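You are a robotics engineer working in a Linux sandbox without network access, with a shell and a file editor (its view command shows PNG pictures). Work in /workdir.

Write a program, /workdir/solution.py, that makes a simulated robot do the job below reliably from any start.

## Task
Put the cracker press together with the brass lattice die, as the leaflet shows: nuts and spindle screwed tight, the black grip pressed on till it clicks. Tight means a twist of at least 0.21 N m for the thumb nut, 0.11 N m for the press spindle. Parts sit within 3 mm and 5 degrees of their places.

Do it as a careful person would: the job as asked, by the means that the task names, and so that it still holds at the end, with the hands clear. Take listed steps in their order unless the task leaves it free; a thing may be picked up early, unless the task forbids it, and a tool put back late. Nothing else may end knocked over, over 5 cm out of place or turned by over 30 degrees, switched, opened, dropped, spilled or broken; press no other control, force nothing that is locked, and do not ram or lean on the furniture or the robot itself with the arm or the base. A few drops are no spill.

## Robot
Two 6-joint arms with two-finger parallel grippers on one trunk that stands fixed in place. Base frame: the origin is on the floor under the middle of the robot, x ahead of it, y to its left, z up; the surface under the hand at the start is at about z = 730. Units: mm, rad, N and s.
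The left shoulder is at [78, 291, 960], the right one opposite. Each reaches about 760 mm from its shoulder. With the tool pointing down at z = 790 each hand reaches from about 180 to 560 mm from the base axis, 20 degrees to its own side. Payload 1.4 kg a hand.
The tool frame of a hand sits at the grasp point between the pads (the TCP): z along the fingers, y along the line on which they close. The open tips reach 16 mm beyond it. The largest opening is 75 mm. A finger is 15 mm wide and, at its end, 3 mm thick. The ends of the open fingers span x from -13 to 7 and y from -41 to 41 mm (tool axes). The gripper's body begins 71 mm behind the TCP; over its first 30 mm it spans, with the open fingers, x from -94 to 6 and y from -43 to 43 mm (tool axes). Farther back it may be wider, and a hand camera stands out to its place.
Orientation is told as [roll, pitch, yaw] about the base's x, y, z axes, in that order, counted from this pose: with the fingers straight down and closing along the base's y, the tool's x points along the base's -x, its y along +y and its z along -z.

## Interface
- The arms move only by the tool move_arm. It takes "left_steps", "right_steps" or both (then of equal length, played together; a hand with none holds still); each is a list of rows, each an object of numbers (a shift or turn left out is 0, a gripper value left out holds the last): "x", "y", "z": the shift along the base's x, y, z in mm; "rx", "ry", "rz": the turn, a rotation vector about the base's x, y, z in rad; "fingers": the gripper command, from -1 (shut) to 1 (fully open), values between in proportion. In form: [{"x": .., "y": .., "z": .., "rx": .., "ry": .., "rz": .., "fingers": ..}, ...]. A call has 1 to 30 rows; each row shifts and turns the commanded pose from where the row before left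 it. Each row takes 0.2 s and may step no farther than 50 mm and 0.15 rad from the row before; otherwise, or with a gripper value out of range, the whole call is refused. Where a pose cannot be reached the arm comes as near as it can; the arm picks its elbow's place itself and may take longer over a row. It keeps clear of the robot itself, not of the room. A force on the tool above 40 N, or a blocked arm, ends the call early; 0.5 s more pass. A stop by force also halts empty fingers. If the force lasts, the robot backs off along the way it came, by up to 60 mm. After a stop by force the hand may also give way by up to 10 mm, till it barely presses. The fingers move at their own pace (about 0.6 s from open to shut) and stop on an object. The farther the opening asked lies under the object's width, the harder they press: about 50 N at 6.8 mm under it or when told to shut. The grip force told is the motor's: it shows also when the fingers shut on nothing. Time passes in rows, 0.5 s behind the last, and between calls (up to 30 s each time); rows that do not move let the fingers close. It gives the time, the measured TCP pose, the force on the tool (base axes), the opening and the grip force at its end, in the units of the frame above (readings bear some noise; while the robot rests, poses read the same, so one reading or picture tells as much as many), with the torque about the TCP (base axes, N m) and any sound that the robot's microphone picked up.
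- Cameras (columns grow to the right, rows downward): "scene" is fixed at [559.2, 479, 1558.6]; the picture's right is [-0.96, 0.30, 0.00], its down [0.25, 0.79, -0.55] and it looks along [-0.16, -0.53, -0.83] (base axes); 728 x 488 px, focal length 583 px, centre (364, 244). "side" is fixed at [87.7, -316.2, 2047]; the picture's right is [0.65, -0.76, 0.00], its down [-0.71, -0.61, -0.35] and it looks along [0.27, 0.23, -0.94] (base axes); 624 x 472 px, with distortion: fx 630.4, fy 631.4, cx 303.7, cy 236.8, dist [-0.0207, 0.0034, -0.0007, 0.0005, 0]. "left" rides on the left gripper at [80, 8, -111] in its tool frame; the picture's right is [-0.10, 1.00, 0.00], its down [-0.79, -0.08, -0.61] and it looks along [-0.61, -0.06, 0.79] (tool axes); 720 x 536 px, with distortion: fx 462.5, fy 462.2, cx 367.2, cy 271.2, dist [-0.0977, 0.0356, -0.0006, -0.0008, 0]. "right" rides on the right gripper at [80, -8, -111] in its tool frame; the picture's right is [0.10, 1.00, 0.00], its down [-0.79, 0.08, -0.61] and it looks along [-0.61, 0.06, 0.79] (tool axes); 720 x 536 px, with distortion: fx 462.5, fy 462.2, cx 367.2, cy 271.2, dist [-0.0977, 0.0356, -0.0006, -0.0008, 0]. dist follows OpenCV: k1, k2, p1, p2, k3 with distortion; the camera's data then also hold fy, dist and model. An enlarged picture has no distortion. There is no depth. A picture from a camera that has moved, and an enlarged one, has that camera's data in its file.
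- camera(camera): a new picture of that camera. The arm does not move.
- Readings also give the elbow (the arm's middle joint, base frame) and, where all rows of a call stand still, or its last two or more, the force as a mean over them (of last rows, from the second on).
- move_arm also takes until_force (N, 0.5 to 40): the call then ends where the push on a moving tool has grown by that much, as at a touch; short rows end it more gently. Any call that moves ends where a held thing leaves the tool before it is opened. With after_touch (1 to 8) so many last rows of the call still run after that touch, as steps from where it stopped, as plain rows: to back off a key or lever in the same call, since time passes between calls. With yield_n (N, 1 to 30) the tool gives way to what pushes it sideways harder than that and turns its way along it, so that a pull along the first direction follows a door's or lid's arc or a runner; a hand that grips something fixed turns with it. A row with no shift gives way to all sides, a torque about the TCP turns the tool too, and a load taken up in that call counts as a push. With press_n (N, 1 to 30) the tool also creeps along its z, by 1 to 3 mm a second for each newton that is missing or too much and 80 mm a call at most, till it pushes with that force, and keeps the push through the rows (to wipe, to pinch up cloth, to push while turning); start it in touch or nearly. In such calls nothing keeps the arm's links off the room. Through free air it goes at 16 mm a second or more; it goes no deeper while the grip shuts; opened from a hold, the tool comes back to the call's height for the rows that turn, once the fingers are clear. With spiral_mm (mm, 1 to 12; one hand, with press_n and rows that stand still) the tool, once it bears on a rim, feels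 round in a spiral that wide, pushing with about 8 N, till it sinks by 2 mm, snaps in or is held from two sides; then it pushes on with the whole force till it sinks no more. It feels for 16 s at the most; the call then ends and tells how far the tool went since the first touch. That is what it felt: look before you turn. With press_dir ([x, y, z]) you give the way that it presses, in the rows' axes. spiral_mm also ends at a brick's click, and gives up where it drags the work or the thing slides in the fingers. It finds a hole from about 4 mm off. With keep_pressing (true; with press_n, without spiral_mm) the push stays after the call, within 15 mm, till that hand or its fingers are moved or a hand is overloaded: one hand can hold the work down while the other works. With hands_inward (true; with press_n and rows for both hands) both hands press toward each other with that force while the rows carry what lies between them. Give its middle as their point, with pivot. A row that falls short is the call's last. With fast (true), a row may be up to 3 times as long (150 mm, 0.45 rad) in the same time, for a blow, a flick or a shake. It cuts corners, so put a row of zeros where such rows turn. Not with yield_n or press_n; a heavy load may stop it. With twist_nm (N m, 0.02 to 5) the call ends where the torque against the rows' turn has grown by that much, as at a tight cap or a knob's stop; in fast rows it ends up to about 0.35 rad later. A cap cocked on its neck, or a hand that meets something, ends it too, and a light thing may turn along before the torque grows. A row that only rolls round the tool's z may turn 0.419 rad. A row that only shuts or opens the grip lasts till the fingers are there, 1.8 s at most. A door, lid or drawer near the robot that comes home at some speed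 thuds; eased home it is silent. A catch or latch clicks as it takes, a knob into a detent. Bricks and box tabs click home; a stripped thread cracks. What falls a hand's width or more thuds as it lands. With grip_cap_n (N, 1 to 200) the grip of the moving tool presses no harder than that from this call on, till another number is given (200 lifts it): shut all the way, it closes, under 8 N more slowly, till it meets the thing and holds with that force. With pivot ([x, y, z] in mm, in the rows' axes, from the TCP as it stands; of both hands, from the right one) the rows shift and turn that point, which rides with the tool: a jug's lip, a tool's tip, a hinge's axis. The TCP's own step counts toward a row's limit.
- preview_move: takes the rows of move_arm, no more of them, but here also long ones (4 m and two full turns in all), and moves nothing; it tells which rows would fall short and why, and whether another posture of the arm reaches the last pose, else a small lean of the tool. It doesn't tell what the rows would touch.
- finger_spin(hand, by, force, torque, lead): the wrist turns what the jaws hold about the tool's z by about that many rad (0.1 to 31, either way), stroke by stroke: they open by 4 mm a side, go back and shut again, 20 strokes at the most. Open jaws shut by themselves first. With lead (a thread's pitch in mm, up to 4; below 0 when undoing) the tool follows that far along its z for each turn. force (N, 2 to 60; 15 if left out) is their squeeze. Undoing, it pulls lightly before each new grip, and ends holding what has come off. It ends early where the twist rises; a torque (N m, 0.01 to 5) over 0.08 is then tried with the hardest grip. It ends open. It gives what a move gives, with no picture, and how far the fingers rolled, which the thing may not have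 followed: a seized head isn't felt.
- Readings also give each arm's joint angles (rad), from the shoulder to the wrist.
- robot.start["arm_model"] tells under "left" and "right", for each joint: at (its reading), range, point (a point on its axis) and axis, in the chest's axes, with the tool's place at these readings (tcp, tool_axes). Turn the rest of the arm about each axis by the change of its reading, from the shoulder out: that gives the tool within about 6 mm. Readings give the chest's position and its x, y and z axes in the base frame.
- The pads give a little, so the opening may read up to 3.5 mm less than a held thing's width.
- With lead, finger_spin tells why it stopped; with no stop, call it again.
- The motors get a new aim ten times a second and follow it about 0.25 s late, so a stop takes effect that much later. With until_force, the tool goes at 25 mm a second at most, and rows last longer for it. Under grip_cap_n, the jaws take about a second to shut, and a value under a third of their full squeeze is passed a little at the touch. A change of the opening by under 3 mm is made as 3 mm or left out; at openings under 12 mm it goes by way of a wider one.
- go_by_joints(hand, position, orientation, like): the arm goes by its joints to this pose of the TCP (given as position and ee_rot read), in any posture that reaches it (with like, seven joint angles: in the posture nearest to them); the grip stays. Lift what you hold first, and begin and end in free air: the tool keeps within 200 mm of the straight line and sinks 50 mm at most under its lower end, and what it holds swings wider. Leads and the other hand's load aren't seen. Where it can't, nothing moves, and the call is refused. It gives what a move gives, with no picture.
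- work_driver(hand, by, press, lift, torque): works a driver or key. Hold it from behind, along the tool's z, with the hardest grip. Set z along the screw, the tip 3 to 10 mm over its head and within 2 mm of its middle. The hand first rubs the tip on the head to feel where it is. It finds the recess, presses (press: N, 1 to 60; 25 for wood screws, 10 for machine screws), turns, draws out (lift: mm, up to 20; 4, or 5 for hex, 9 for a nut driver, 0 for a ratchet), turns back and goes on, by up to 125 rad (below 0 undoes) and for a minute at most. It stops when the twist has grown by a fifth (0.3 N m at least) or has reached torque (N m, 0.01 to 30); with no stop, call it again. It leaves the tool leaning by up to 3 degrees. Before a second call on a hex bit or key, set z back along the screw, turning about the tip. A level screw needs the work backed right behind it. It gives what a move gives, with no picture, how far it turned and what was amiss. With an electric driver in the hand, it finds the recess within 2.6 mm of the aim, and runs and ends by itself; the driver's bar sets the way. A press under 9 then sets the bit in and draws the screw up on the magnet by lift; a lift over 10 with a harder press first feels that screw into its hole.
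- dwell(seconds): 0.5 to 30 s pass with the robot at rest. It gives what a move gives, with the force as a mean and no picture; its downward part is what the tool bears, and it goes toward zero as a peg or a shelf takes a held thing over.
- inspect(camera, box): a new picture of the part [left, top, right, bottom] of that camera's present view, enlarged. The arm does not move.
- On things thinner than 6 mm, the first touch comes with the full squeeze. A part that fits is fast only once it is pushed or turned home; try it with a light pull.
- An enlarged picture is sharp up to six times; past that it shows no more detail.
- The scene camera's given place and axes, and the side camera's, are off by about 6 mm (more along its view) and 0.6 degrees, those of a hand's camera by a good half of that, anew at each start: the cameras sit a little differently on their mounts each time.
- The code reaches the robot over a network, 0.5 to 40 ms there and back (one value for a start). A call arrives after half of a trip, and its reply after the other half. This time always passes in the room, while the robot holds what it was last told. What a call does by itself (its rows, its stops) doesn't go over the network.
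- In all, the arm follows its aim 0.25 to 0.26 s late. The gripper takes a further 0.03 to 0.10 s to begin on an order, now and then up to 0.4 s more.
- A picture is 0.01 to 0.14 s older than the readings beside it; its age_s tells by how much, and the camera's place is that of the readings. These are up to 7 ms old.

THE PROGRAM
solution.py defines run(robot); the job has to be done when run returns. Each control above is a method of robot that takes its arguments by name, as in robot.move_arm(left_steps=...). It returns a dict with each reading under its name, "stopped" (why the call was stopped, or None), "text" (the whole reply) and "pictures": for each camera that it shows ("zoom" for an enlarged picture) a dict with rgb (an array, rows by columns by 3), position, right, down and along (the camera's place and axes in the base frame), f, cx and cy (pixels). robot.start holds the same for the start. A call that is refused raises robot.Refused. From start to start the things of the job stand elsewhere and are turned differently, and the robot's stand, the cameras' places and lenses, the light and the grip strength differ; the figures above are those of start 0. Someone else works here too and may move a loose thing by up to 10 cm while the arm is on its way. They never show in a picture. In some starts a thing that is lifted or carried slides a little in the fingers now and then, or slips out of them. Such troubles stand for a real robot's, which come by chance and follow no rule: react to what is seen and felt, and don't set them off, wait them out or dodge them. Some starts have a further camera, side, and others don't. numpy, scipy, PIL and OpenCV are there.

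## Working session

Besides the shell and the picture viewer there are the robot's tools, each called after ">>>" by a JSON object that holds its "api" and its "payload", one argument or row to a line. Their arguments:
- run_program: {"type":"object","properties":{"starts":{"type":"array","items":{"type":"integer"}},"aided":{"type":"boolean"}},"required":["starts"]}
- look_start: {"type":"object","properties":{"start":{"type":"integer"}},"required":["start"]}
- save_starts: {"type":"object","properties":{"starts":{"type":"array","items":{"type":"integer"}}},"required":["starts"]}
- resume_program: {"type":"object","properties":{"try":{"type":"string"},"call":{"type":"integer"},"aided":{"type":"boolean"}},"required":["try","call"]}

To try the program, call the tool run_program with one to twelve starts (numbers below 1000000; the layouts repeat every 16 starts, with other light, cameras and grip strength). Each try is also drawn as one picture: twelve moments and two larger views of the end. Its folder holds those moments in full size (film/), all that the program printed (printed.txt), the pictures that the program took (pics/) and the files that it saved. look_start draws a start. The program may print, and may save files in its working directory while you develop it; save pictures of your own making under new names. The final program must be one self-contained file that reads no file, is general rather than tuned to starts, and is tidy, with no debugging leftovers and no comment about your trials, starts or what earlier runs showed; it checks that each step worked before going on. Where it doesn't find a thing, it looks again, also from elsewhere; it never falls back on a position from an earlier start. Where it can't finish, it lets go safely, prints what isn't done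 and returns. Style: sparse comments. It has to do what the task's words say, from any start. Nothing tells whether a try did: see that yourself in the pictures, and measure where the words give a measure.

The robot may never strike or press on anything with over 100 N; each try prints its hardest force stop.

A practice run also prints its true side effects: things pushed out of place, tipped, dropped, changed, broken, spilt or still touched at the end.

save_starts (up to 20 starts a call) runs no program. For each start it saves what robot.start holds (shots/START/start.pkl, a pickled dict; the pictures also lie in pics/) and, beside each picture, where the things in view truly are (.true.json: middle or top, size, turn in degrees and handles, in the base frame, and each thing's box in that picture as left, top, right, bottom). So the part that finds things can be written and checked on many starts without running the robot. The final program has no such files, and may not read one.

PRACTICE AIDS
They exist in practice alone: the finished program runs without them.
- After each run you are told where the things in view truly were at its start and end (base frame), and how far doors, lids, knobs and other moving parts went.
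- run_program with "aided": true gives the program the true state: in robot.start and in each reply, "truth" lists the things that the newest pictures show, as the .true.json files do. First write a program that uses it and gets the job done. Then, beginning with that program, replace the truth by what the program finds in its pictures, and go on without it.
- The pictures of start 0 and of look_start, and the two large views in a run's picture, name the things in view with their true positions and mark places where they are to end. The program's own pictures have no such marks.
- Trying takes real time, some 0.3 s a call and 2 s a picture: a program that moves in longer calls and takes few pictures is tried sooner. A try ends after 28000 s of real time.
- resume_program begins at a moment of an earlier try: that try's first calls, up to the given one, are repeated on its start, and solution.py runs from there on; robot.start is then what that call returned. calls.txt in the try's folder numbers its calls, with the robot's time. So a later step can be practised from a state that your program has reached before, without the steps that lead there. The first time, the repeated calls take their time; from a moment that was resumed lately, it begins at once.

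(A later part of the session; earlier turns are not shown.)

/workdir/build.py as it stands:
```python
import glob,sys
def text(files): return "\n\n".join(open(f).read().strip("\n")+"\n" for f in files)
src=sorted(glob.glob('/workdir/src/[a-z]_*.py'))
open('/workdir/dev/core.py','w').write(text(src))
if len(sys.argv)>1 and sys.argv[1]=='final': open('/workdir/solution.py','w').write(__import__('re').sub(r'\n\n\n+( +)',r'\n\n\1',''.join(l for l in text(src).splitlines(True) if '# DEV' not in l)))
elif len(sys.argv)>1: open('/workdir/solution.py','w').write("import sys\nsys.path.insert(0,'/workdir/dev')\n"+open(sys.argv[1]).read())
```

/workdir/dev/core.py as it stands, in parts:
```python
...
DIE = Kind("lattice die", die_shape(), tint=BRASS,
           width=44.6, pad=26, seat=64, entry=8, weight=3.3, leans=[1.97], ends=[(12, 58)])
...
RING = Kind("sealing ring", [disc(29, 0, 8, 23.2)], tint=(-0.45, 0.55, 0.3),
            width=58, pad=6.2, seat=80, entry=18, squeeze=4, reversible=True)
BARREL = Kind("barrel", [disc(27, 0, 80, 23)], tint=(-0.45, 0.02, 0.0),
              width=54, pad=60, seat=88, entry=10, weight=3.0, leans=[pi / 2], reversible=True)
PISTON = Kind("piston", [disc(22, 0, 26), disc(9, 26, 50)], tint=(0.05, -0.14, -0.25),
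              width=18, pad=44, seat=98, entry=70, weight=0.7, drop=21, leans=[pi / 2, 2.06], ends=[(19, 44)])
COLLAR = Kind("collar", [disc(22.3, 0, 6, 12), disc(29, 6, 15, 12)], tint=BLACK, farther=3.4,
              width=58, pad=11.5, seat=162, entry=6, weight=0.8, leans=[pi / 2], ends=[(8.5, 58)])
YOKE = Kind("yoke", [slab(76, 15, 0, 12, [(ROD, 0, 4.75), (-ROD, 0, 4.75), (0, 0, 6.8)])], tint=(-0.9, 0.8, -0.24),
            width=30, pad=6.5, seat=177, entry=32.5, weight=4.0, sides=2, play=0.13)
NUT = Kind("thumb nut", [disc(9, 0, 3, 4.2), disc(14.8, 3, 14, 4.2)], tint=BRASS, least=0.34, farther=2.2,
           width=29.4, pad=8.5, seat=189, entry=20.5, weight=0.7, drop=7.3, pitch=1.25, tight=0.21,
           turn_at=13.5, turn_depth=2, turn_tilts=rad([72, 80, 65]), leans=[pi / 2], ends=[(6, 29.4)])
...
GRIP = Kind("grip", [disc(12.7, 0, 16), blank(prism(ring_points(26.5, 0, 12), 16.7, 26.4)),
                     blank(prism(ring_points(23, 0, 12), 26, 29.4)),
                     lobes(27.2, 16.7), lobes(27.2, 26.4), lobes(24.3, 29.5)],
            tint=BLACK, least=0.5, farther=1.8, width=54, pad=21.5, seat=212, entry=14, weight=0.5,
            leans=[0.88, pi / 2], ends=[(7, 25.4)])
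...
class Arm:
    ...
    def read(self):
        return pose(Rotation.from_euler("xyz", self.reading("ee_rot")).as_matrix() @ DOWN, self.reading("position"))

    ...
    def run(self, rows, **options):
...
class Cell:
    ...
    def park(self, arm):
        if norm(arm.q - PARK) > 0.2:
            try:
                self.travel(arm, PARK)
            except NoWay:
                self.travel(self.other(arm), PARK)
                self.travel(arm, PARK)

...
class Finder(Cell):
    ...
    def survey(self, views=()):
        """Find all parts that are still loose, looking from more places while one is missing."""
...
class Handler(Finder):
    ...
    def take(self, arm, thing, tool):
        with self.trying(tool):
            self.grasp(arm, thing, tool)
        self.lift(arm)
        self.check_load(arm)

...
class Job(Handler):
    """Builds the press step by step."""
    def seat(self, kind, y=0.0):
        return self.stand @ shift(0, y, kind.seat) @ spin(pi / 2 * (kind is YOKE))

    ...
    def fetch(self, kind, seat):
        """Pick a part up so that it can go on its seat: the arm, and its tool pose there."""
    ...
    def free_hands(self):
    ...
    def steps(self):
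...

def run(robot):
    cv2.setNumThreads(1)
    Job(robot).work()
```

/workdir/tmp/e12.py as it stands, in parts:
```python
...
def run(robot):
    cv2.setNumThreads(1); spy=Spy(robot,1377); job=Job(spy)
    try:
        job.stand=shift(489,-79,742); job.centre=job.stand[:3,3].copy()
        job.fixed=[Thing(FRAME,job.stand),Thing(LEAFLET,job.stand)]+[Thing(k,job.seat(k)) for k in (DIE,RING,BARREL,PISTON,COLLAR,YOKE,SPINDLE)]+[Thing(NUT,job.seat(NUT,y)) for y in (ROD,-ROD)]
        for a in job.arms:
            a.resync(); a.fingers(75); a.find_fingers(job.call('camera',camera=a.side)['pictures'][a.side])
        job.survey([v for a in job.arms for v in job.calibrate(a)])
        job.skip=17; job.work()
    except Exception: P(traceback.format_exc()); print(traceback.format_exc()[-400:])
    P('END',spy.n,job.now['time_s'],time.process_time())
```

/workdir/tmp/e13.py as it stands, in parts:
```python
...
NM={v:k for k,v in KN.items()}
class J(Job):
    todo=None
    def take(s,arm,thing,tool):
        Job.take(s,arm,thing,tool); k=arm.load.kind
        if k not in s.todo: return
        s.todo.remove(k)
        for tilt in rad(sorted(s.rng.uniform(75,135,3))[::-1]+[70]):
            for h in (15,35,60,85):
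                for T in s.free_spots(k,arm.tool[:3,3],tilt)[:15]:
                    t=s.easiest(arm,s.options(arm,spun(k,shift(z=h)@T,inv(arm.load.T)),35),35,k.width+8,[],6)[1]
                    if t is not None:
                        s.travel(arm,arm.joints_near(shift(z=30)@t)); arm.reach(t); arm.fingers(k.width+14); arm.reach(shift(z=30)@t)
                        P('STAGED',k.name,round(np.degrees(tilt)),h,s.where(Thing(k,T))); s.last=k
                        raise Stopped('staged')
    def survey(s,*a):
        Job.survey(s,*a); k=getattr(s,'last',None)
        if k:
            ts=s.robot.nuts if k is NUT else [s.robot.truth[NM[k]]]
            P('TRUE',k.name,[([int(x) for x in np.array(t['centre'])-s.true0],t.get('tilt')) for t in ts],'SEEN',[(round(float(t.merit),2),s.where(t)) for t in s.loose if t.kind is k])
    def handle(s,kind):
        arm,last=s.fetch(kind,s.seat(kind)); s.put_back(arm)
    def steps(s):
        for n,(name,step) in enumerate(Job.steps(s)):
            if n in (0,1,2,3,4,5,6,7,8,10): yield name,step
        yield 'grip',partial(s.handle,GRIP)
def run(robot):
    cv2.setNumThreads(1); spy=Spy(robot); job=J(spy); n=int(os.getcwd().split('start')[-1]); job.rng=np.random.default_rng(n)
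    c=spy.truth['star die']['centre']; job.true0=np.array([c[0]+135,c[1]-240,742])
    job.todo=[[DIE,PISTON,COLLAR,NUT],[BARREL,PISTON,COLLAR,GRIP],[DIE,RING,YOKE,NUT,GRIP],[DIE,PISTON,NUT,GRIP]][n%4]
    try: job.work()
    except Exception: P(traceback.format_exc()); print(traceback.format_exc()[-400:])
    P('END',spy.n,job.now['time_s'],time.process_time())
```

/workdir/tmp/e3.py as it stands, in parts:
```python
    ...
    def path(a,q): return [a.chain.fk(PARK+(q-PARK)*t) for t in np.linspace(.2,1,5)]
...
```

>>> {"api": "run_program", "payload": {
  "starts": [0,1,2,3,4,5,6,11],
  "aided": true
}}

```text
start 0: the program ran to its end; ended at 0 s after 0 calls; force stops 0; side effects: none; picture: runs/056_start0/film.png
truly, at the start (base frame, mm): lattice die middle [470.0, 151.0, 759.0], turned -80.0 degrees; sealing ring middle [377.0, 47.0, 746.0], turned -108.0 degrees; press barrel middle [562.0, 120.0, 782.0], turned 165.0 degrees; piston middle [482.0, 56.0, 767.0], turned -55.0 degrees; barrel collar middle [560.0, 209.0, 749.0], turned 80.0 degrees; press yoke middle [355.0, -85.0, 748.0], turned -90.0 degrees; thumb nut middle [582.0, -108.0, 749.0], turned 52.0 degrees; thumb nut middle [326.0, -324.0, 749.0], turned 76.0 degrees; press spindle middle [598.0, -206.0, 756.0], turned -47.0 degrees; hand grip middle [404.0, -342.0, 757.0], turned -16.0 degrees; star die middle [350.0, 165.0, 759.0], turned -90.0 degrees; press stand middle [485.0, -75.0, 847.0], turned -90.0 degrees; plywood work board middle [570.0, -75.0, 747.0], turned -90.0 degrees; leaflet middle [734.0, -75.0, 875.0], turned -90.0 degrees
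truly, at the end (base frame, mm): lattice die middle [470.0, 151.0, 759.0], turned -80.0 degrees; sealing ring middle [377.0, 47.0, 746.0], turned -108.0 degrees; press barrel middle [562.0, 120.0, 782.0], turned 165.0 degrees; piston middle [482.0, 56.0, 767.0], turned -55.0 degrees; barrel collar middle [560.0, 209.0, 749.0], turned 80.0 degrees; press yoke middle [355.0, -85.0, 748.0], turned -90.0 degrees; thumb nut middle [582.0, -108.0, 749.0], turned 52.0 degrees; thumb nut middle [326.0, -324.0, 749.0], turned 76.0 degrees; press spindle middle [598.0, -206.0, 756.0], turned -47.0 degrees; hand grip middle [404.0, -342.0, 757.0], turned -16.0 degrees; star die middle [350.0, 165.0, 759.0], turned -90.0 degrees; press stand middle [485.0, -75.0, 847.0], turned -90.0 degrees; plywood work board middle [570.0, -75.0, 747.0], turned -90.0 degrees; leaflet middle [734.0, -75.0, 875.0], turned -90.0 degrees
d}")  # DEV
    ~~~~~~~~~~~~~~^^^^^^^^^^^^^^^^^^
  File "/workdir/dev/dbg.py", line 29, in checkpoint
    pickle.dump((r.n,cell,extra),open(f'ck_{name}.pkl','wb')); cell.robot=r; cell.now=now; P('CHECKPOINT',name,r.n,'t',cell.now['time_s'])
    ~~~~~~~~~~~^^^^^^^^^^^^^^^^^^^^^^^^^^^^^^^^^^^^^^^^^^^^^^
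_pickle.PicklingError: Can't pickle <class '<run_path>.J'>: import of module '<run_path>' failed

start 1: the program ran to its end; ended at 0 s after 0 calls; force stops 0; side effects: none; picture: runs/056_start1/film.png
truly, at the start (base frame, mm): lattice die middle [441.0, 287.0, 759.0], turned -16.0 degrees; sealing ring middle [312.0, 172.0, 746.0], turned -26.0 degrees; press barrel middle [565.0, 175.0, 782.0], turned -90.0 degrees; piston middle [465.0, 175.0, 767.0], turned -90.0 degrees; barrel collar middle [585.0, 260.0, 749.0], turned -157.0 degrees; press yoke middle [368.0, 43.0, 748.0], turned 82.0 degrees; thumb nut middle [336.0, -88.0, 749.0], turned -148.0 degrees; thumb nut middle [325.0, -292.0, 740.0], turned 25.0 degrees; press spindle middle [404.0, -225.0, 756.0], turned 158.0 degrees; hand grip middle [523.0, -277.0, 757.0], turned 40.0 degrees; press stand middle [485.0, 25.0, 847.0], turned -90.0 degrees; star die middle [350.0, 265.0, 759.0], turned -90.0 degrees; plywood work board middle [570.0, 25.0, 747.0], turned -90.0 degrees
truly, at the end (base frame, mm): lattice die middle [441.0, 287.0, 759.0], turned -16.0 degrees; sealing ring middle [312.0, 172.0, 746.0], turned -26.0 degrees; press barrel middle [565.0, 175.0, 782.0], turned -90.0 degrees; piston middle [465.0, 175.0, 767.0], turned -90.0 degrees; barrel collar middle [585.0, 260.0, 749.0], turned -157.0 degrees; press yoke middle [368.0, 43.0, 748.0], turned 82.0 degrees; thumb nut middle [336.0, -88.0, 749.0], turned -148.0 degrees; thumb nut middle [325.0, -292.0, 740.0], turned 25.0 degrees; press spindle middle [404.0, -225.0, 756.0], turned 158.0 degrees; hand grip middle [523.0, -277.0, 757.0], turned 40.0 degrees; press stand middle [485.0, 25.0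, 847.0], turned -90.0 degrees; star die middle [350.0, 265.0, 759.0], turned -90.0 degrees; plywood work board middle [570.0, 25.0, 747.0], turned -90.0 degrees
d}")  # DEV
    ~~~~~~~~~~~~~~^^^^^^^^^^^^^^^^^^
  File "/workdir/dev/dbg.py", line 29, in checkpoint
    pickle.dump((r.n,cell,extra),open(f'ck_{name}.pkl','wb')); cell.robot=r; cell.now=now; P('CHECKPOINT',name,r.n,'t',cell.now['time_s'])
    ~~~~~~~~~~~^^^^^^^^^^^^^^^^^^^^^^^^^^^^^^^^^^^^^^^^^^^^^^
_pickle.PicklingError: Can't pickle <class '<run_path>.J'>: import of module '<run_path>' failed

start 2: the program ran to its end; ended at 0 s after 0 calls; force stops 0; side effects: none; picture: runs/056_start2/film.png
truly, at the start (base frame, mm): lattice die middle [465.0, 222.0, 759.0], turned 168.0 degrees; sealing ring middle [384.0, 89.0, 746.0], turned 100.0 degrees; press barrel middle [579.0, 178.0, 782.0], turned 55.0 degrees; piston middle [485.0, 111.0, 767.0], turned -19.0 degrees; barrel collar middle [582.0, 267.0, 749.0], turned 6.0 degrees; press yoke middle [355.0, -35.0, 748.0], turned -90.0 degrees; thumb nut middle [367.0, -286.0, 749.0], turned 60.0 degrees; thumb nut middle [605.0, -114.0, 749.0], turned -8.0 degrees; press spindle middle [540.0, -278.0, 756.0], turned -15.0 degrees; hand grip middle [441.0, -156.0, 757.0], turned -12.0 degrees; star die middle [350.0, 215.0, 759.0], turned -90.0 degrees; press stand middle [485.0, -25.0, 847.0], turned -90.0 degrees; orange t-shirt middle [560.0, -478.0, 752.0], its own corners (two of the hem, then the upper outer ends) [[583.0, -529.0, 733.0], [554.0, -474.0, 732.0], [622.0, -446.0, 731.0], [445.0, -522.0, 731.0]], the middle of its top edge [525.0, -433.0, 732.0], 22% lying open; plywood work board middle [570.0, -25.0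, 747.0], turned -90.0 degrees; folded teal t-shirt middle [443.0, -777.0, 761.0], turned -89.0 degrees; folded teal t-shirt middle [454.0, -784.0, 740.0], turned -91.0 degrees
truly, at the end (base frame, mm): lattice die middle [465.0, 222.0, 759.0], turned 168.0 degrees; sealing ring middle [384.0, 89.0, 746.0], turned 100.0 degrees; press barrel middle [579.0, 178.0, 782.0], turned 55.0 degrees; piston middle [485.0, 111.0, 767.0], turned -19.0 degrees; barrel collar middle [582.0, 267.0, 749.0], turned 6.0 degrees; press yoke middle [355.0, -35.0, 748.0], turned -90.0 degrees; thumb nut middle [367.0, -286.0, 749.0], turned 60.0 degrees; thumb nut middle [605.0, -114.0, 749.0], turned -8.0 degrees; press spindle middle [540.0, -278.0, 756.0], turned -15.0 degrees; hand grip middle [441.0, -156.0, 757.0], turned -12.0 degrees; star die middle [350.0, 215.0, 759.0], turned -90.0 degrees; press stand middle [485.0, -25.0, 847.0], turned -90.0 degrees; orange t-shirt middle [560.0, -478.0, 752.0], its own corners (two of the hem, then the upper outer ends) [[583.0, -529.0, 733.0], [554.0, -474.0, 732.0], [622.0, -446.0, 731.0], [445.0, -522.0, 731.0]], the middle of its top edge [525.0, -433.0, 732.0], 22% lying open; plywood work board middle [570.0, -25.0, 747.0], turned -90.0 degrees; folded teal t-shirt middle [443.0, -777.0, 761.0], turned -89.0 degrees; folded teal t-shirt middle [454.0, -784.0, 740.0], turned -91.0 degrees
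d}")  # DEV
    ~~~~~~~~~~~~~~^^^^^^^^^^^^^^^^^^
  File "/workdir/dev/dbg.py", line 29, in checkpoint
    pickle.dump((r.n,cell,extra),open(f'ck_{name}.pkl','wb')); cell.robot=r; cell.now=now; P('CHECKPOINT',name,r.n,'t',cell.now['time_s'])
    ~~~~~~~~~~~^^^^^^^^^^^^^^^^^^^^^^^^^^^^^^^^^^^^^^^^^^^^^^
_pickle.PicklingError: Can't pickle <class '<run_path>.J'>: import of module '<run_path>' failed

start 3: the program ran to its end; ended at 0 s after 0 calls; force stops 0; side effects: none; picture: runs/056_start3/film.png
truly, at the start (base frame, mm): lattice die middle [474.0, 311.0, 759.0], turned -90.0 degrees; sealing ring middle [311.0, 147.0, 746.0], turned -28.0 degrees; press barrel middle [590.0, 93.0, 782.0], turned 94.0 degrees; piston middle [390.0, 150.0, 767.0], turned 84.0 degrees; barrel collar middle [540.0, 174.0, 749.0], turned 2.0 degrees; press yoke middle [330.0, 8.0, 748.0], turned 80.0 degrees; thumb nut middle [335.0, -163.0, 749.0], turned -136.0 degrees; thumb nut middle [598.0, -14.0, 749.0], turned -80.0 degrees; press spindle middle [410.0, -134.0, 756.0], turned -112.0 degrees; hand grip middle [526.0, -136.0, 757.0], turned 102.0 degrees; star die middle [350.0, 265.0, 759.0], turned -90.0 degrees; press stand middle [485.0, 25.0, 847.0], turned -90.0 degrees; orange t-shirt middle [560.0, -428.0, 752.0], its own corners (two of the hem, then the upper outer ends) [[583.0, -479.0, 733.0], [554.0, -424.0, 732.0], [622.0, -396.0, 731.0], [445.0, -472.0, 731.0]], the middle of its top edge [525.0, -383.0, 732.0], 22% lying open; folded teal t-shirt middle [443.0, -727.0, 761.0], turned -89.0 degrees; folded teal t-shirt middle [454.0, -734.0, 740.0], turned -91.0 degrees; plywood work board middle [570.0, 25.0, 747.0], turned -90.0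 degrees
truly, at the end (base frame, mm): lattice die middle [474.0, 311.0, 759.0], turned -90.0 degrees; sealing ring middle [311.0, 147.0, 746.0], turned -28.0 degrees; press barrel middle [590.0, 93.0, 782.0], turned 94.0 degrees; piston middle [390.0, 150.0, 767.0], turned 84.0 degrees; barrel collar middle [540.0, 174.0, 749.0], turned 2.0 degrees; press yoke middle [330.0, 8.0, 748.0], turned 80.0 degrees; thumb nut middle [335.0, -163.0, 749.0], turned -136.0 degrees; thumb nut middle [598.0, -14.0, 749.0], turned -80.0 degrees; press spindle middle [410.0, -134.0, 756.0], turned -112.0 degrees; hand grip middle [526.0, -136.0, 757.0], turned 102.0 degrees; star die middle [350.0, 265.0, 759.0], turned -90.0 degrees; press stand middle [485.0, 25.0, 847.0], turned -90.0 degrees; orange t-shirt middle [560.0, -428.0, 752.0], its own corners (two of the hem, then the upper outer ends) [[583.0, -479.0, 733.0], [554.0, -424.0, 732.0], [622.0, -396.0, 731.0], [445.0, -472.0, 731.0]], the middle of its top edge [525.0, -383.0, 732.0], 22% lying open; folded teal t-shirt middle [443.0, -727.0, 761.0], turned -89.0 degrees; folded teal t-shirt middle [454.0, -734.0, 740.0], turned -91.0 degrees; plywood work board middle [570.0, 25.0, 747.0], turned -90.0 degrees
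d}")  # DEV
    ~~~~~~~~~~~~~~^^^^^^^^^^^^^^^^^^
  File "/workdir/dev/dbg.py", line 29, in checkpoint
    pickle.dump((r.n,cell,extra),open(f'ck_{name}.pkl','wb')); cell.robot=r; cell.now=now; P('CHECKPOINT',name,r.n,'t',cell.now['time_s'])
    ~~~~~~~~~~~^^^^^^^^^^^^^^^^^^^^^^^^^^^^^^^^^^^^^^^^^^^^^^
_pickle.PicklingError: Can't pickle <class '<run_path>.J'>: import of module '<run_path>' failed

start 4: the program ran to its end; ended at 0 s after 0 calls; force stops 0; side effects: none; picture: runs/056_start4/film.png
truly, at the start (base frame, mm): lattice die middle [593.0, -35.0, 759.0], turned -179.0 degrees; sealing ring middle [343.0, 81.0, 746.0], turned -170.0 degrees; press barrel middle [546.0, 54.0, 782.0], turned 1.0 degrees; piston middle [458.0, 210.0, 767.0], turned 120.0 degrees; barrel collar middle [552.0, 215.0, 749.0], turned 25.0 degrees; press yoke middle [339.0, -38.0, 748.0], turned 55.0 degrees; thumb nut middle [411.0, -264.0, 749.0], turned -77.0 degrees; thumb nut middle [422.0, -212.0, 749.0], turned -90.0 degrees; press spindle middle [571.0, -148.0, 756.0], turned -118.0 degrees; hand grip middle [541.0, -340.0, 757.0], turned 97.0 degrees; star die middle [350.0, 165.0, 759.0], turned -90.0 degrees; press stand middle [485.0, -75.0, 847.0], turned -90.0 degrees; plywood work board middle [570.0, -75.0, 747.0], turned -90.0 degrees
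truly, at the end (base frame, mm): lattice die middle [593.0, -35.0, 759.0], turned -179.0 degrees; sealing ring middle [343.0, 81.0, 746.0], turned -170.0 degrees; press barrel middle [546.0, 54.0, 782.0], turned 1.0 degrees; piston middle [458.0, 210.0, 767.0], turned 120.0 degrees; barrel collar middle [552.0, 215.0, 749.0], turned 25.0 degrees; press yoke middle [339.0, -38.0, 748.0], turned 55.0 degrees; thumb nut middle [411.0, -264.0, 749.0], turned -77.0 degrees; thumb nut middle [422.0, -212.0, 749.0], turned -90.0 degrees; press spindle middle [571.0, -148.0, 756.0], turned -118.0 degrees; hand grip middle [541.0, -340.0, 757.0], turned 97.0 degrees; star die middle [350.0, 165.0, 759.0], turned -90.0 degrees; press stand middle [485.0, -75.0, 847.0], turned -90.0 degrees; plywood work board middle [570.0, -75.0, 747.0], turned -90.0 degrees
d}")  # DEV
    ~~~~~~~~~~~~~~^^^^^^^^^^^^^^^^^^
  File "/workdir/dev/dbg.py", line 29, in checkpoint
    pickle.dump((r.n,cell,extra),open(f'ck_{name}.pkl','wb')); cell.robot=r; cell.now=now; P('CHECKPOINT',name,r.n,'t',cell.now['time_s'])
    ~~~~~~~~~~~^^^^^^^^^^^^^^^^^^^^^^^^^^^^^^^^^^^^^^^^^^^^^^
_pickle.PicklingError: Can't pickle <class '<run_path>.J'>: import of module '<run_path>' failed

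start 5: the program ran to its end; ended at 0 s after 0 calls; force stops 0; side effects: none; picture: runs/056_start5/film.png
truly, at the start (base frame, mm): lattice die middle [310.0, 83.0, 759.0], turned 35.0 degrees; sealing ring middle [477.0, -170.0, 746.0], turned 101.0 degrees; press barrel middle [585.0, 71.0, 782.0], turned 3.0 degrees; piston middle [465.0, 125.0, 767.0], turned -90.0 degrees; barrel collar middle [567.0, 152.0, 749.0], turned 51.0 degrees; press yoke middle [342.0, -56.0, 748.0], turned 79.0 degrees; thumb nut middle [482.0, -238.0, 749.0], turned 178.0 degrees; thumb nut middle [606.0, -273.0, 749.0], turned -70.0 degrees; press spindle middle [409.0, -143.0, 756.0], turned -5.0 degrees; hand grip middle [459.0, -316.0, 757.0], turned -49.0 degrees; star die middle [350.0, 215.0, 759.0], turned -90.0 degrees; orange t-shirt middle [560.0, -478.0, 752.0], its own corners (two of the hem, then the upper outer ends) [[583.0, -529.0, 733.0], [554.0, -474.0, 732.0], [622.0, -446.0, 731.0], [445.0, -522.0, 731.0]], the middle of its top edge [525.0, -433.0, 732.0], 22% lying open; folded teal t-shirt middle [443.0, -777.0, 761.0], turned -89.0 degrees; folded teal t-shirt middle [454.0, -784.0, 740.0], turned -91.0 degrees
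truly, at the end (base frame, mm): lattice die middle [310.0, 83.0, 759.0], turned 35.0 degrees; sealing ring middle [477.0, -170.0, 746.0], turned 101.0 degrees; press barrel middle [585.0, 71.0, 782.0], turned 3.0 degrees; piston middle [465.0, 125.0, 767.0], turned -90.0 degrees; barrel collar middle [567.0, 152.0, 749.0], turned 51.0 degrees; press yoke middle [342.0, -56.0, 748.0], turned 79.0 degrees; thumb nut middle [482.0, -238.0, 749.0], turned 178.0 degrees; thumb nut middle [606.0, -273.0, 749.0], turned -70.0 degrees; press spindle middle [409.0, -143.0, 756.0], turned -5.0 degrees; hand grip middle [459.0, -316.0, 757.0], turned -49.0 degrees; star die middle [350.0, 215.0, 759.0], turned -90.0 degrees; orange t-shirt middle [560.0, -478.0, 752.0], its own corners (two of the hem, then the upper outer ends) [[583.0, -529.0, 733.0], [554.0, -474.0, 732.0], [622.0, -446.0, 731.0], [445.0, -522.0, 731.0]], the middle of its top edge [525.0, -433.0, 732.0], 22% lying open; folded teal t-shirt middle [443.0, -777.0, 761.0], turned -89.0 degrees; folded teal t-shirt middle [454.0, -784.0, 740.0], turned -91.0 degrees
d}")  # DEV
    ~~~~~~~~~~~~~~^^^^^^^^^^^^^^^^^^
  File "/workdir/dev/dbg.py", line 29, in checkpoint
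    pickle.dump((r.n,cell,extra),open(f'ck_{name}.pkl','wb')); cell.robot=r; cell.now=now; P('CHECKPOINT',name,r.n,'t',cell.now['time_s'])
    ~~~~~~~~~~~^^^^^^^^^^^^^^^^^^^^^^^^^^^^^^^^^^^^^^^^^^^^^^
_pickle.PicklingError: Can't pickle <class '<run_path>.J'>: import of module '<run_path>' failed

start 6: the program ran to its end; ended at 0 s after 0 calls; force stops 0; side effects: none; picture: runs/056_start6/film.png
truly, at the start (base frame, mm): lattice die middle [479.0, 271.0, 759.0], turned 84.0 degrees; sealing ring middle [351.0, -10.0, 746.0], turned 19.0 degrees; press barrel middle [503.0, 168.0, 782.0], turned 125.0 degrees; piston middle [371.0, 166.0, 767.0], turned -35.0 degrees; barrel collar middle [616.0, 321.0, 749.0], turned -112.0 degrees; press yoke middle [517.0, -210.0, 748.0], turned -8.0 degrees; thumb nut middle [507.0, -275.0, 749.0], turned 103.0 degrees; thumb nut middle [297.0, -225.0, 749.0], turned -103.0 degrees; press spindle middle [409.0, -213.0, 756.0], turned -171.0 degrees; hand grip middle [589.0, -37.0, 757.0], turned -88.0 degrees; star die middle [350.0, 265.0, 759.0], turned -90.0 degrees; orange t-shirt middle [560.0, -428.0, 752.0], its own corners (two of the hem, then the upper outer ends) [[583.0, -479.0, 733.0], [554.0, -424.0, 732.0], [622.0, -396.0, 731.0], [445.0, -472.0, 731.0]], the middle of its top edge [525.0, -383.0, 732.0], 22% lying open; folded teal t-shirt middle [443.0, -727.0, 761.0], turned -89.0 degrees; folded teal t-shirt middle [454.0, -734.0, 740.0], turned -91.0 degrees
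truly, at the end (base frame, mm): lattice die middle [479.0, 271.0, 759.0], turned 84.0 degrees; sealing ring middle [351.0, -10.0, 746.0], turned 19.0 degrees; press barrel middle [503.0, 168.0, 782.0], turned 125.0 degrees; piston middle [371.0, 166.0, 767.0], turned -35.0 degrees; barrel collar middle [616.0, 321.0, 749.0], turned -112.0 degrees; press yoke middle [517.0, -210.0, 748.0], turned -8.0 degrees; thumb nut middle [507.0, -275.0, 749.0], turned 103.0 degrees; thumb nut middle [297.0, -225.0, 749.0], turned -103.0 degrees; press spindle middle [409.0, -213.0, 756.0], turned -171.0 degrees; hand grip middle [589.0, -37.0, 757.0], turned -88.0 degrees; star die middle [350.0, 265.0, 759.0], turned -90.0 degrees; orange t-shirt middle [560.0, -428.0, 752.0], its own corners (two of the hem, then the upper outer ends) [[583.0, -479.0, 733.0], [554.0, -424.0, 732.0], [622.0, -396.0, 731.0], [445.0, -472.0, 731.0]], the middle of its top edge [525.0, -383.0, 732.0], 22% lying open; folded teal t-shirt middle [443.0, -727.0, 761.0], turned -89.0 degrees; folded teal t-shirt middle [454.0, -734.0, 740.0], turned -91.0 degrees
d}")  # DEV
    ~~~~~~~~~~~~~~^^^^^^^^^^^^^^^^^^
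  File "/workdir/dev/dbg.py", line 29, in checkpoint
    pickle.dump((r.n,cell,extra),open(f'ck_{name}.pkl','wb')); cell.robot=r; cell.now=now; P('CHECKPOINT',name,r.n,'t',cell.now['time_s'])
    ~~~~~~~~~~~^^^^^^^^^^^^^^^^^^^^^^^^^^^^^^^^^^^^^^^^^^^^^^
_pickle.PicklingError: Can't pickle <class '<run_path>.J'>: import of module '<run_path>' failed

start 11: the program ran to its end; ended at 0 s after 0 calls; force stops 0; side effects: none; picture: runs/056_start11/film.png
truly, at the start (base frame, mm): lattice die middle [445.0, 265.0, 759.0], turned -90.0 degrees; sealing ring middle [365.0, 170.0, 746.0], turned -90.0 degrees; press barrel middle [565.0, 175.0, 782.0], turned -90.0 degrees; piston middle [473.0, 162.0, 767.0], turned 115.0 degrees; barrel collar middle [587.0, 65.0, 749.0], turned 77.0 degrees; press yoke middle [319.0, 48.0, 748.0], turned 71.0 degrees; thumb nut middle [352.0, -63.0, 749.0], turned 33.0 degrees; thumb nut middle [503.0, -210.0, 749.0], turned -11.0 degrees; press spindle middle [506.0, -278.0, 756.0], turned -145.0 degrees; hand grip middle [421.0, -104.0, 757.0], turned 86.0 degrees; star die middle [350.0, 265.0, 759.0], turned -90.0 degrees; orange t-shirt middle [560.0, -428.0, 752.0], its own corners (two of the hem, then the upper outer ends) [[583.0, -479.0, 733.0], [554.0, -424.0, 732.0], [622.0, -396.0, 731.0], [445.0, -472.0, 731.0]], the middle of its top edge [525.0, -383.0, 732.0], 22% lying open; folded teal t-shirt middle [443.0, -727.0, 761.0], turned -89.0 degrees; folded teal t-shirt middle [454.0, -734.0, 740.0], turned -91.0 degrees
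truly, at the end (base frame, mm): lattice die middle [445.0, 265.0, 759.0], turned -90.0 degrees; sealing ring middle [365.0, 170.0, 746.0], turned -90.0 degrees; press barrel middle [565.0, 175.0, 782.0], turned -90.0 degrees; piston middle [473.0, 162.0, 767.0], turned 115.0 degrees; barrel collar middle [587.0, 65.0, 749.0], turned 77.0 degrees; press yoke middle [319.0, 48.0, 748.0], turned 71.0 degrees; thumb nut middle [352.0, -63.0, 749.0], turned 33.0 degrees; thumb nut middle [503.0, -210.0, 749.0], turned -11.0 degrees; press spindle middle [506.0, -278.0, 756.0], turned -145.0 degrees; hand grip middle [421.0, -104.0, 757.0], turned 86.0 degrees; star die middle [350.0, 265.0, 759.0], turned -90.0 degrees; orange t-shirt middle [560.0, -428.0, 752.0], its own corners (two of the hem, then the upper outer ends) [[583.0, -479.0, 733.0], [554.0, -424.0, 732.0], [622.0, -396.0, 731.0], [445.0, -472.0, 731.0]], the middle of its top edge [525.0, -383.0, 732.0], 22% lying open; folded teal t-shirt middle [443.0, -727.0, 761.0], turned -89.0 degrees; folded teal t-shirt middle [454.0, -734.0, 740.0], turned -91.0 degrees
d}")  # DEV
    ~~~~~~~~~~~~~~^^^^^^^^^^^^^^^^^^
  File "/workdir/dev/dbg.py", line 29, in checkpoint
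    pickle.dump((r.n,cell,extra),open(f'ck_{name}.pkl','wb')); cell.robot=r; cell.now=now; P('CHECKPOINT',name,r.n,'t',cell.now['time_s'])
    ~~~~~~~~~~~^^^^^^^^^^^^^^^^^^^^^^^^^^^^^^^^^^^^^^^^^^^^^^
_pickle.PicklingError: Can't pickle <class '<run_path>.J'>: import of module '<run_path>' failed
```

```bash
cd /workdir; python3 - <<'E'
s=open('/workdir/tmp/e13.py').read()
s=s.replace('class J(Job):','_take,_survey,_steps=Job.take,Job.survey,Job.steps\nclass J:').replace('Job.take(s,','_take(s,').replace('Job.survey(s,','_survey(s,').replace('Job.steps(s)','_steps(s)')
s=s.replace('def run(robot):','for _n in "take survey handle steps".split(): setattr(Job,_n,vars(J)[_n])\ndef run(robot):').replace('job=J(spy)','job=Job(spy)')
s=s.replace('; print(traceback.format_exc()[-400:])','; print("error")')
open('/workdir/tmp/e13.py','w').write(s)
E
python3 build.py tmp/e13.py; mkdir -p tmp/x_start3; cd tmp/x_start3; python3 - <<'E'
import sys; sys.path[:0]=['/workdir/tmp','/workdir/dev']
import runpy,t33,pickle,numpy as np,core,dbg
from core import *
g=runpy.run_path('/workdir/solution.py')
j=t33.mk(35); j.__class__=t33.J; j.rng=np.random.default_rng(0); j.todo=[DIE,PISTON,COLLAR,NUT,GRIP,YOKE,RING,BARREL]
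g['J'].take.__globals__['P']=print
for a in j.arms: j.park(a)
for k in list(j.todo):
    try: j.fetch(k,j.seat(k)); print('no stage',k.name)
    except Stopped: pass
    j.free_hands()
print(len(pickle.dumps((j.todo,j.rng,j.last))))
E
```

```text
STAGED lattice die 77 15 [-25, 250, 30, 77]
STAGED piston 76 60 [-100, 100, 27, 75]
STAGED collar 70 15 [50, 175, 28, 70]
no stage thumb nut
STAGED grip 77 15 [25, -225, 25, 77]
no stage yoke
STAGED sealing ring 77 15 [-150, 50, 29, 76]
STAGED barrel 115 85 [-150, 100, 41, 115]
513
```

```bash
cd /workdir; ls; ls src; wc -l src/*.py; cat tmp/e13.py; ls runs | tail -15
```

```text
build.py
dev
pics
runs
shots
solution.py
src
src_bak1
src_bak2
src_bak3
src_bak4
src_bak5
src_bak6
src_bak7
src_bak8
src_bak9
start0
tmp
a_geo.py
b_parts.py
c_arm.py
d_cell.py
e_find.py
f_hand.py
g_job.py
   431 src/a_geo.py
   129 src/b_parts.py
   332 src/c_arm.py
   252 src/d_cell.py
   393 src/e_find.py
   294 src/f_hand.py
   340 src/g_job.py
  2171 total
import os; os.environ['OPENBLAS_NUM_THREADS']='1'
from dbg import *
import traceback
core.print=lambda *a:P('PRINT',*a) if a[0].startswith('Stop') else 0
NM={v:k for k,v in KN.items()}
_take,_survey,_steps=Job.take,Job.survey,Job.steps
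class J:
    todo=None
    def take(s,arm,thing,tool):
        _take(s,arm,thing,tool); k=arm.load.kind
        if k not in s.todo: return
        s.todo.remove(k)
        for tilt in rad(sorted(s.rng.uniform(75,135,3))[::-1]+[70]):
            for h in (15,35,60,85):
                for T in s.free_spots(k,arm.tool[:3,3],tilt)[:15]:
                    t=s.easiest(arm,s.options(arm,spun(k,shift(z=h)@T,inv(arm.load.T)),35),35,k.width+8,[],6)[1]
                    if t is not None:
                        s.travel(arm,arm.joints_near(shift(z=30)@t)); arm.reach(t); arm.fingers(k.width+14); arm.reach(shift(z=30)@t)
                        P('STAGED',k.name,round(np.degrees(tilt)),h,s.where(Thing(k,T))); s.last=k
                        raise Stopped('staged')
    def survey(s,*a):
        _survey(s,*a); k=getattr(s,'last',None)
        if k:
            ts=s.robot.nuts if k is NUT else [s.robot.truth[NM[k]]]
            P('TRUE',k.name,[([int(x) for x in np.array(t['centre'])-s.true0],t.get('tilt')) for t in ts],'SEEN',[(round(float(t.merit),2),s.where(t)) for t in s.loose if t.kind is k])
    def handle(s,kind):
        arm,last=s.fetch(kind,s.seat(kind)); s.put_back(arm)
    def steps(s):
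        for n,(name,step) in enumerate(_steps(s)):
            if n in (0,1,2,3,4,5,6,7,8,10): yield name,step
        yield 'grip',partial(s.handle,GRIP)
for _n in "take survey handle steps".split(): setattr(Job,_n,vars(J)[_n])
def run(robot):
    cv2.setNumThreads(1); spy=Spy(robot); job=Job(spy); n=int(os.getcwd().split('start')[-1]); job.rng=np.random.default_rng(n)
    c=spy.truth['star die']['centre']; job.true0=np.array([c[0]+135,c[1]-240,742])
    job.todo=[[DIE,PISTON,COLLAR,NUT],[BARREL,PISTON,COLLAR,GRIP],[DIE,RING,YOKE,NUT,GRIP],[DIE,PISTON,NUT,GRIP]][n%4]
    try: job.work()
    except Exception: P(traceback.format_exc()); print("error")
    P('END',spy.n,job.now['time_s'],time.process_time())
054_start116
054_start119
054_start120
054_start122
054_start124
054_start126
055_start116
056_start0
056_start1
056_start11
056_start2
056_start3
056_start4
056_start5
056_start6
```

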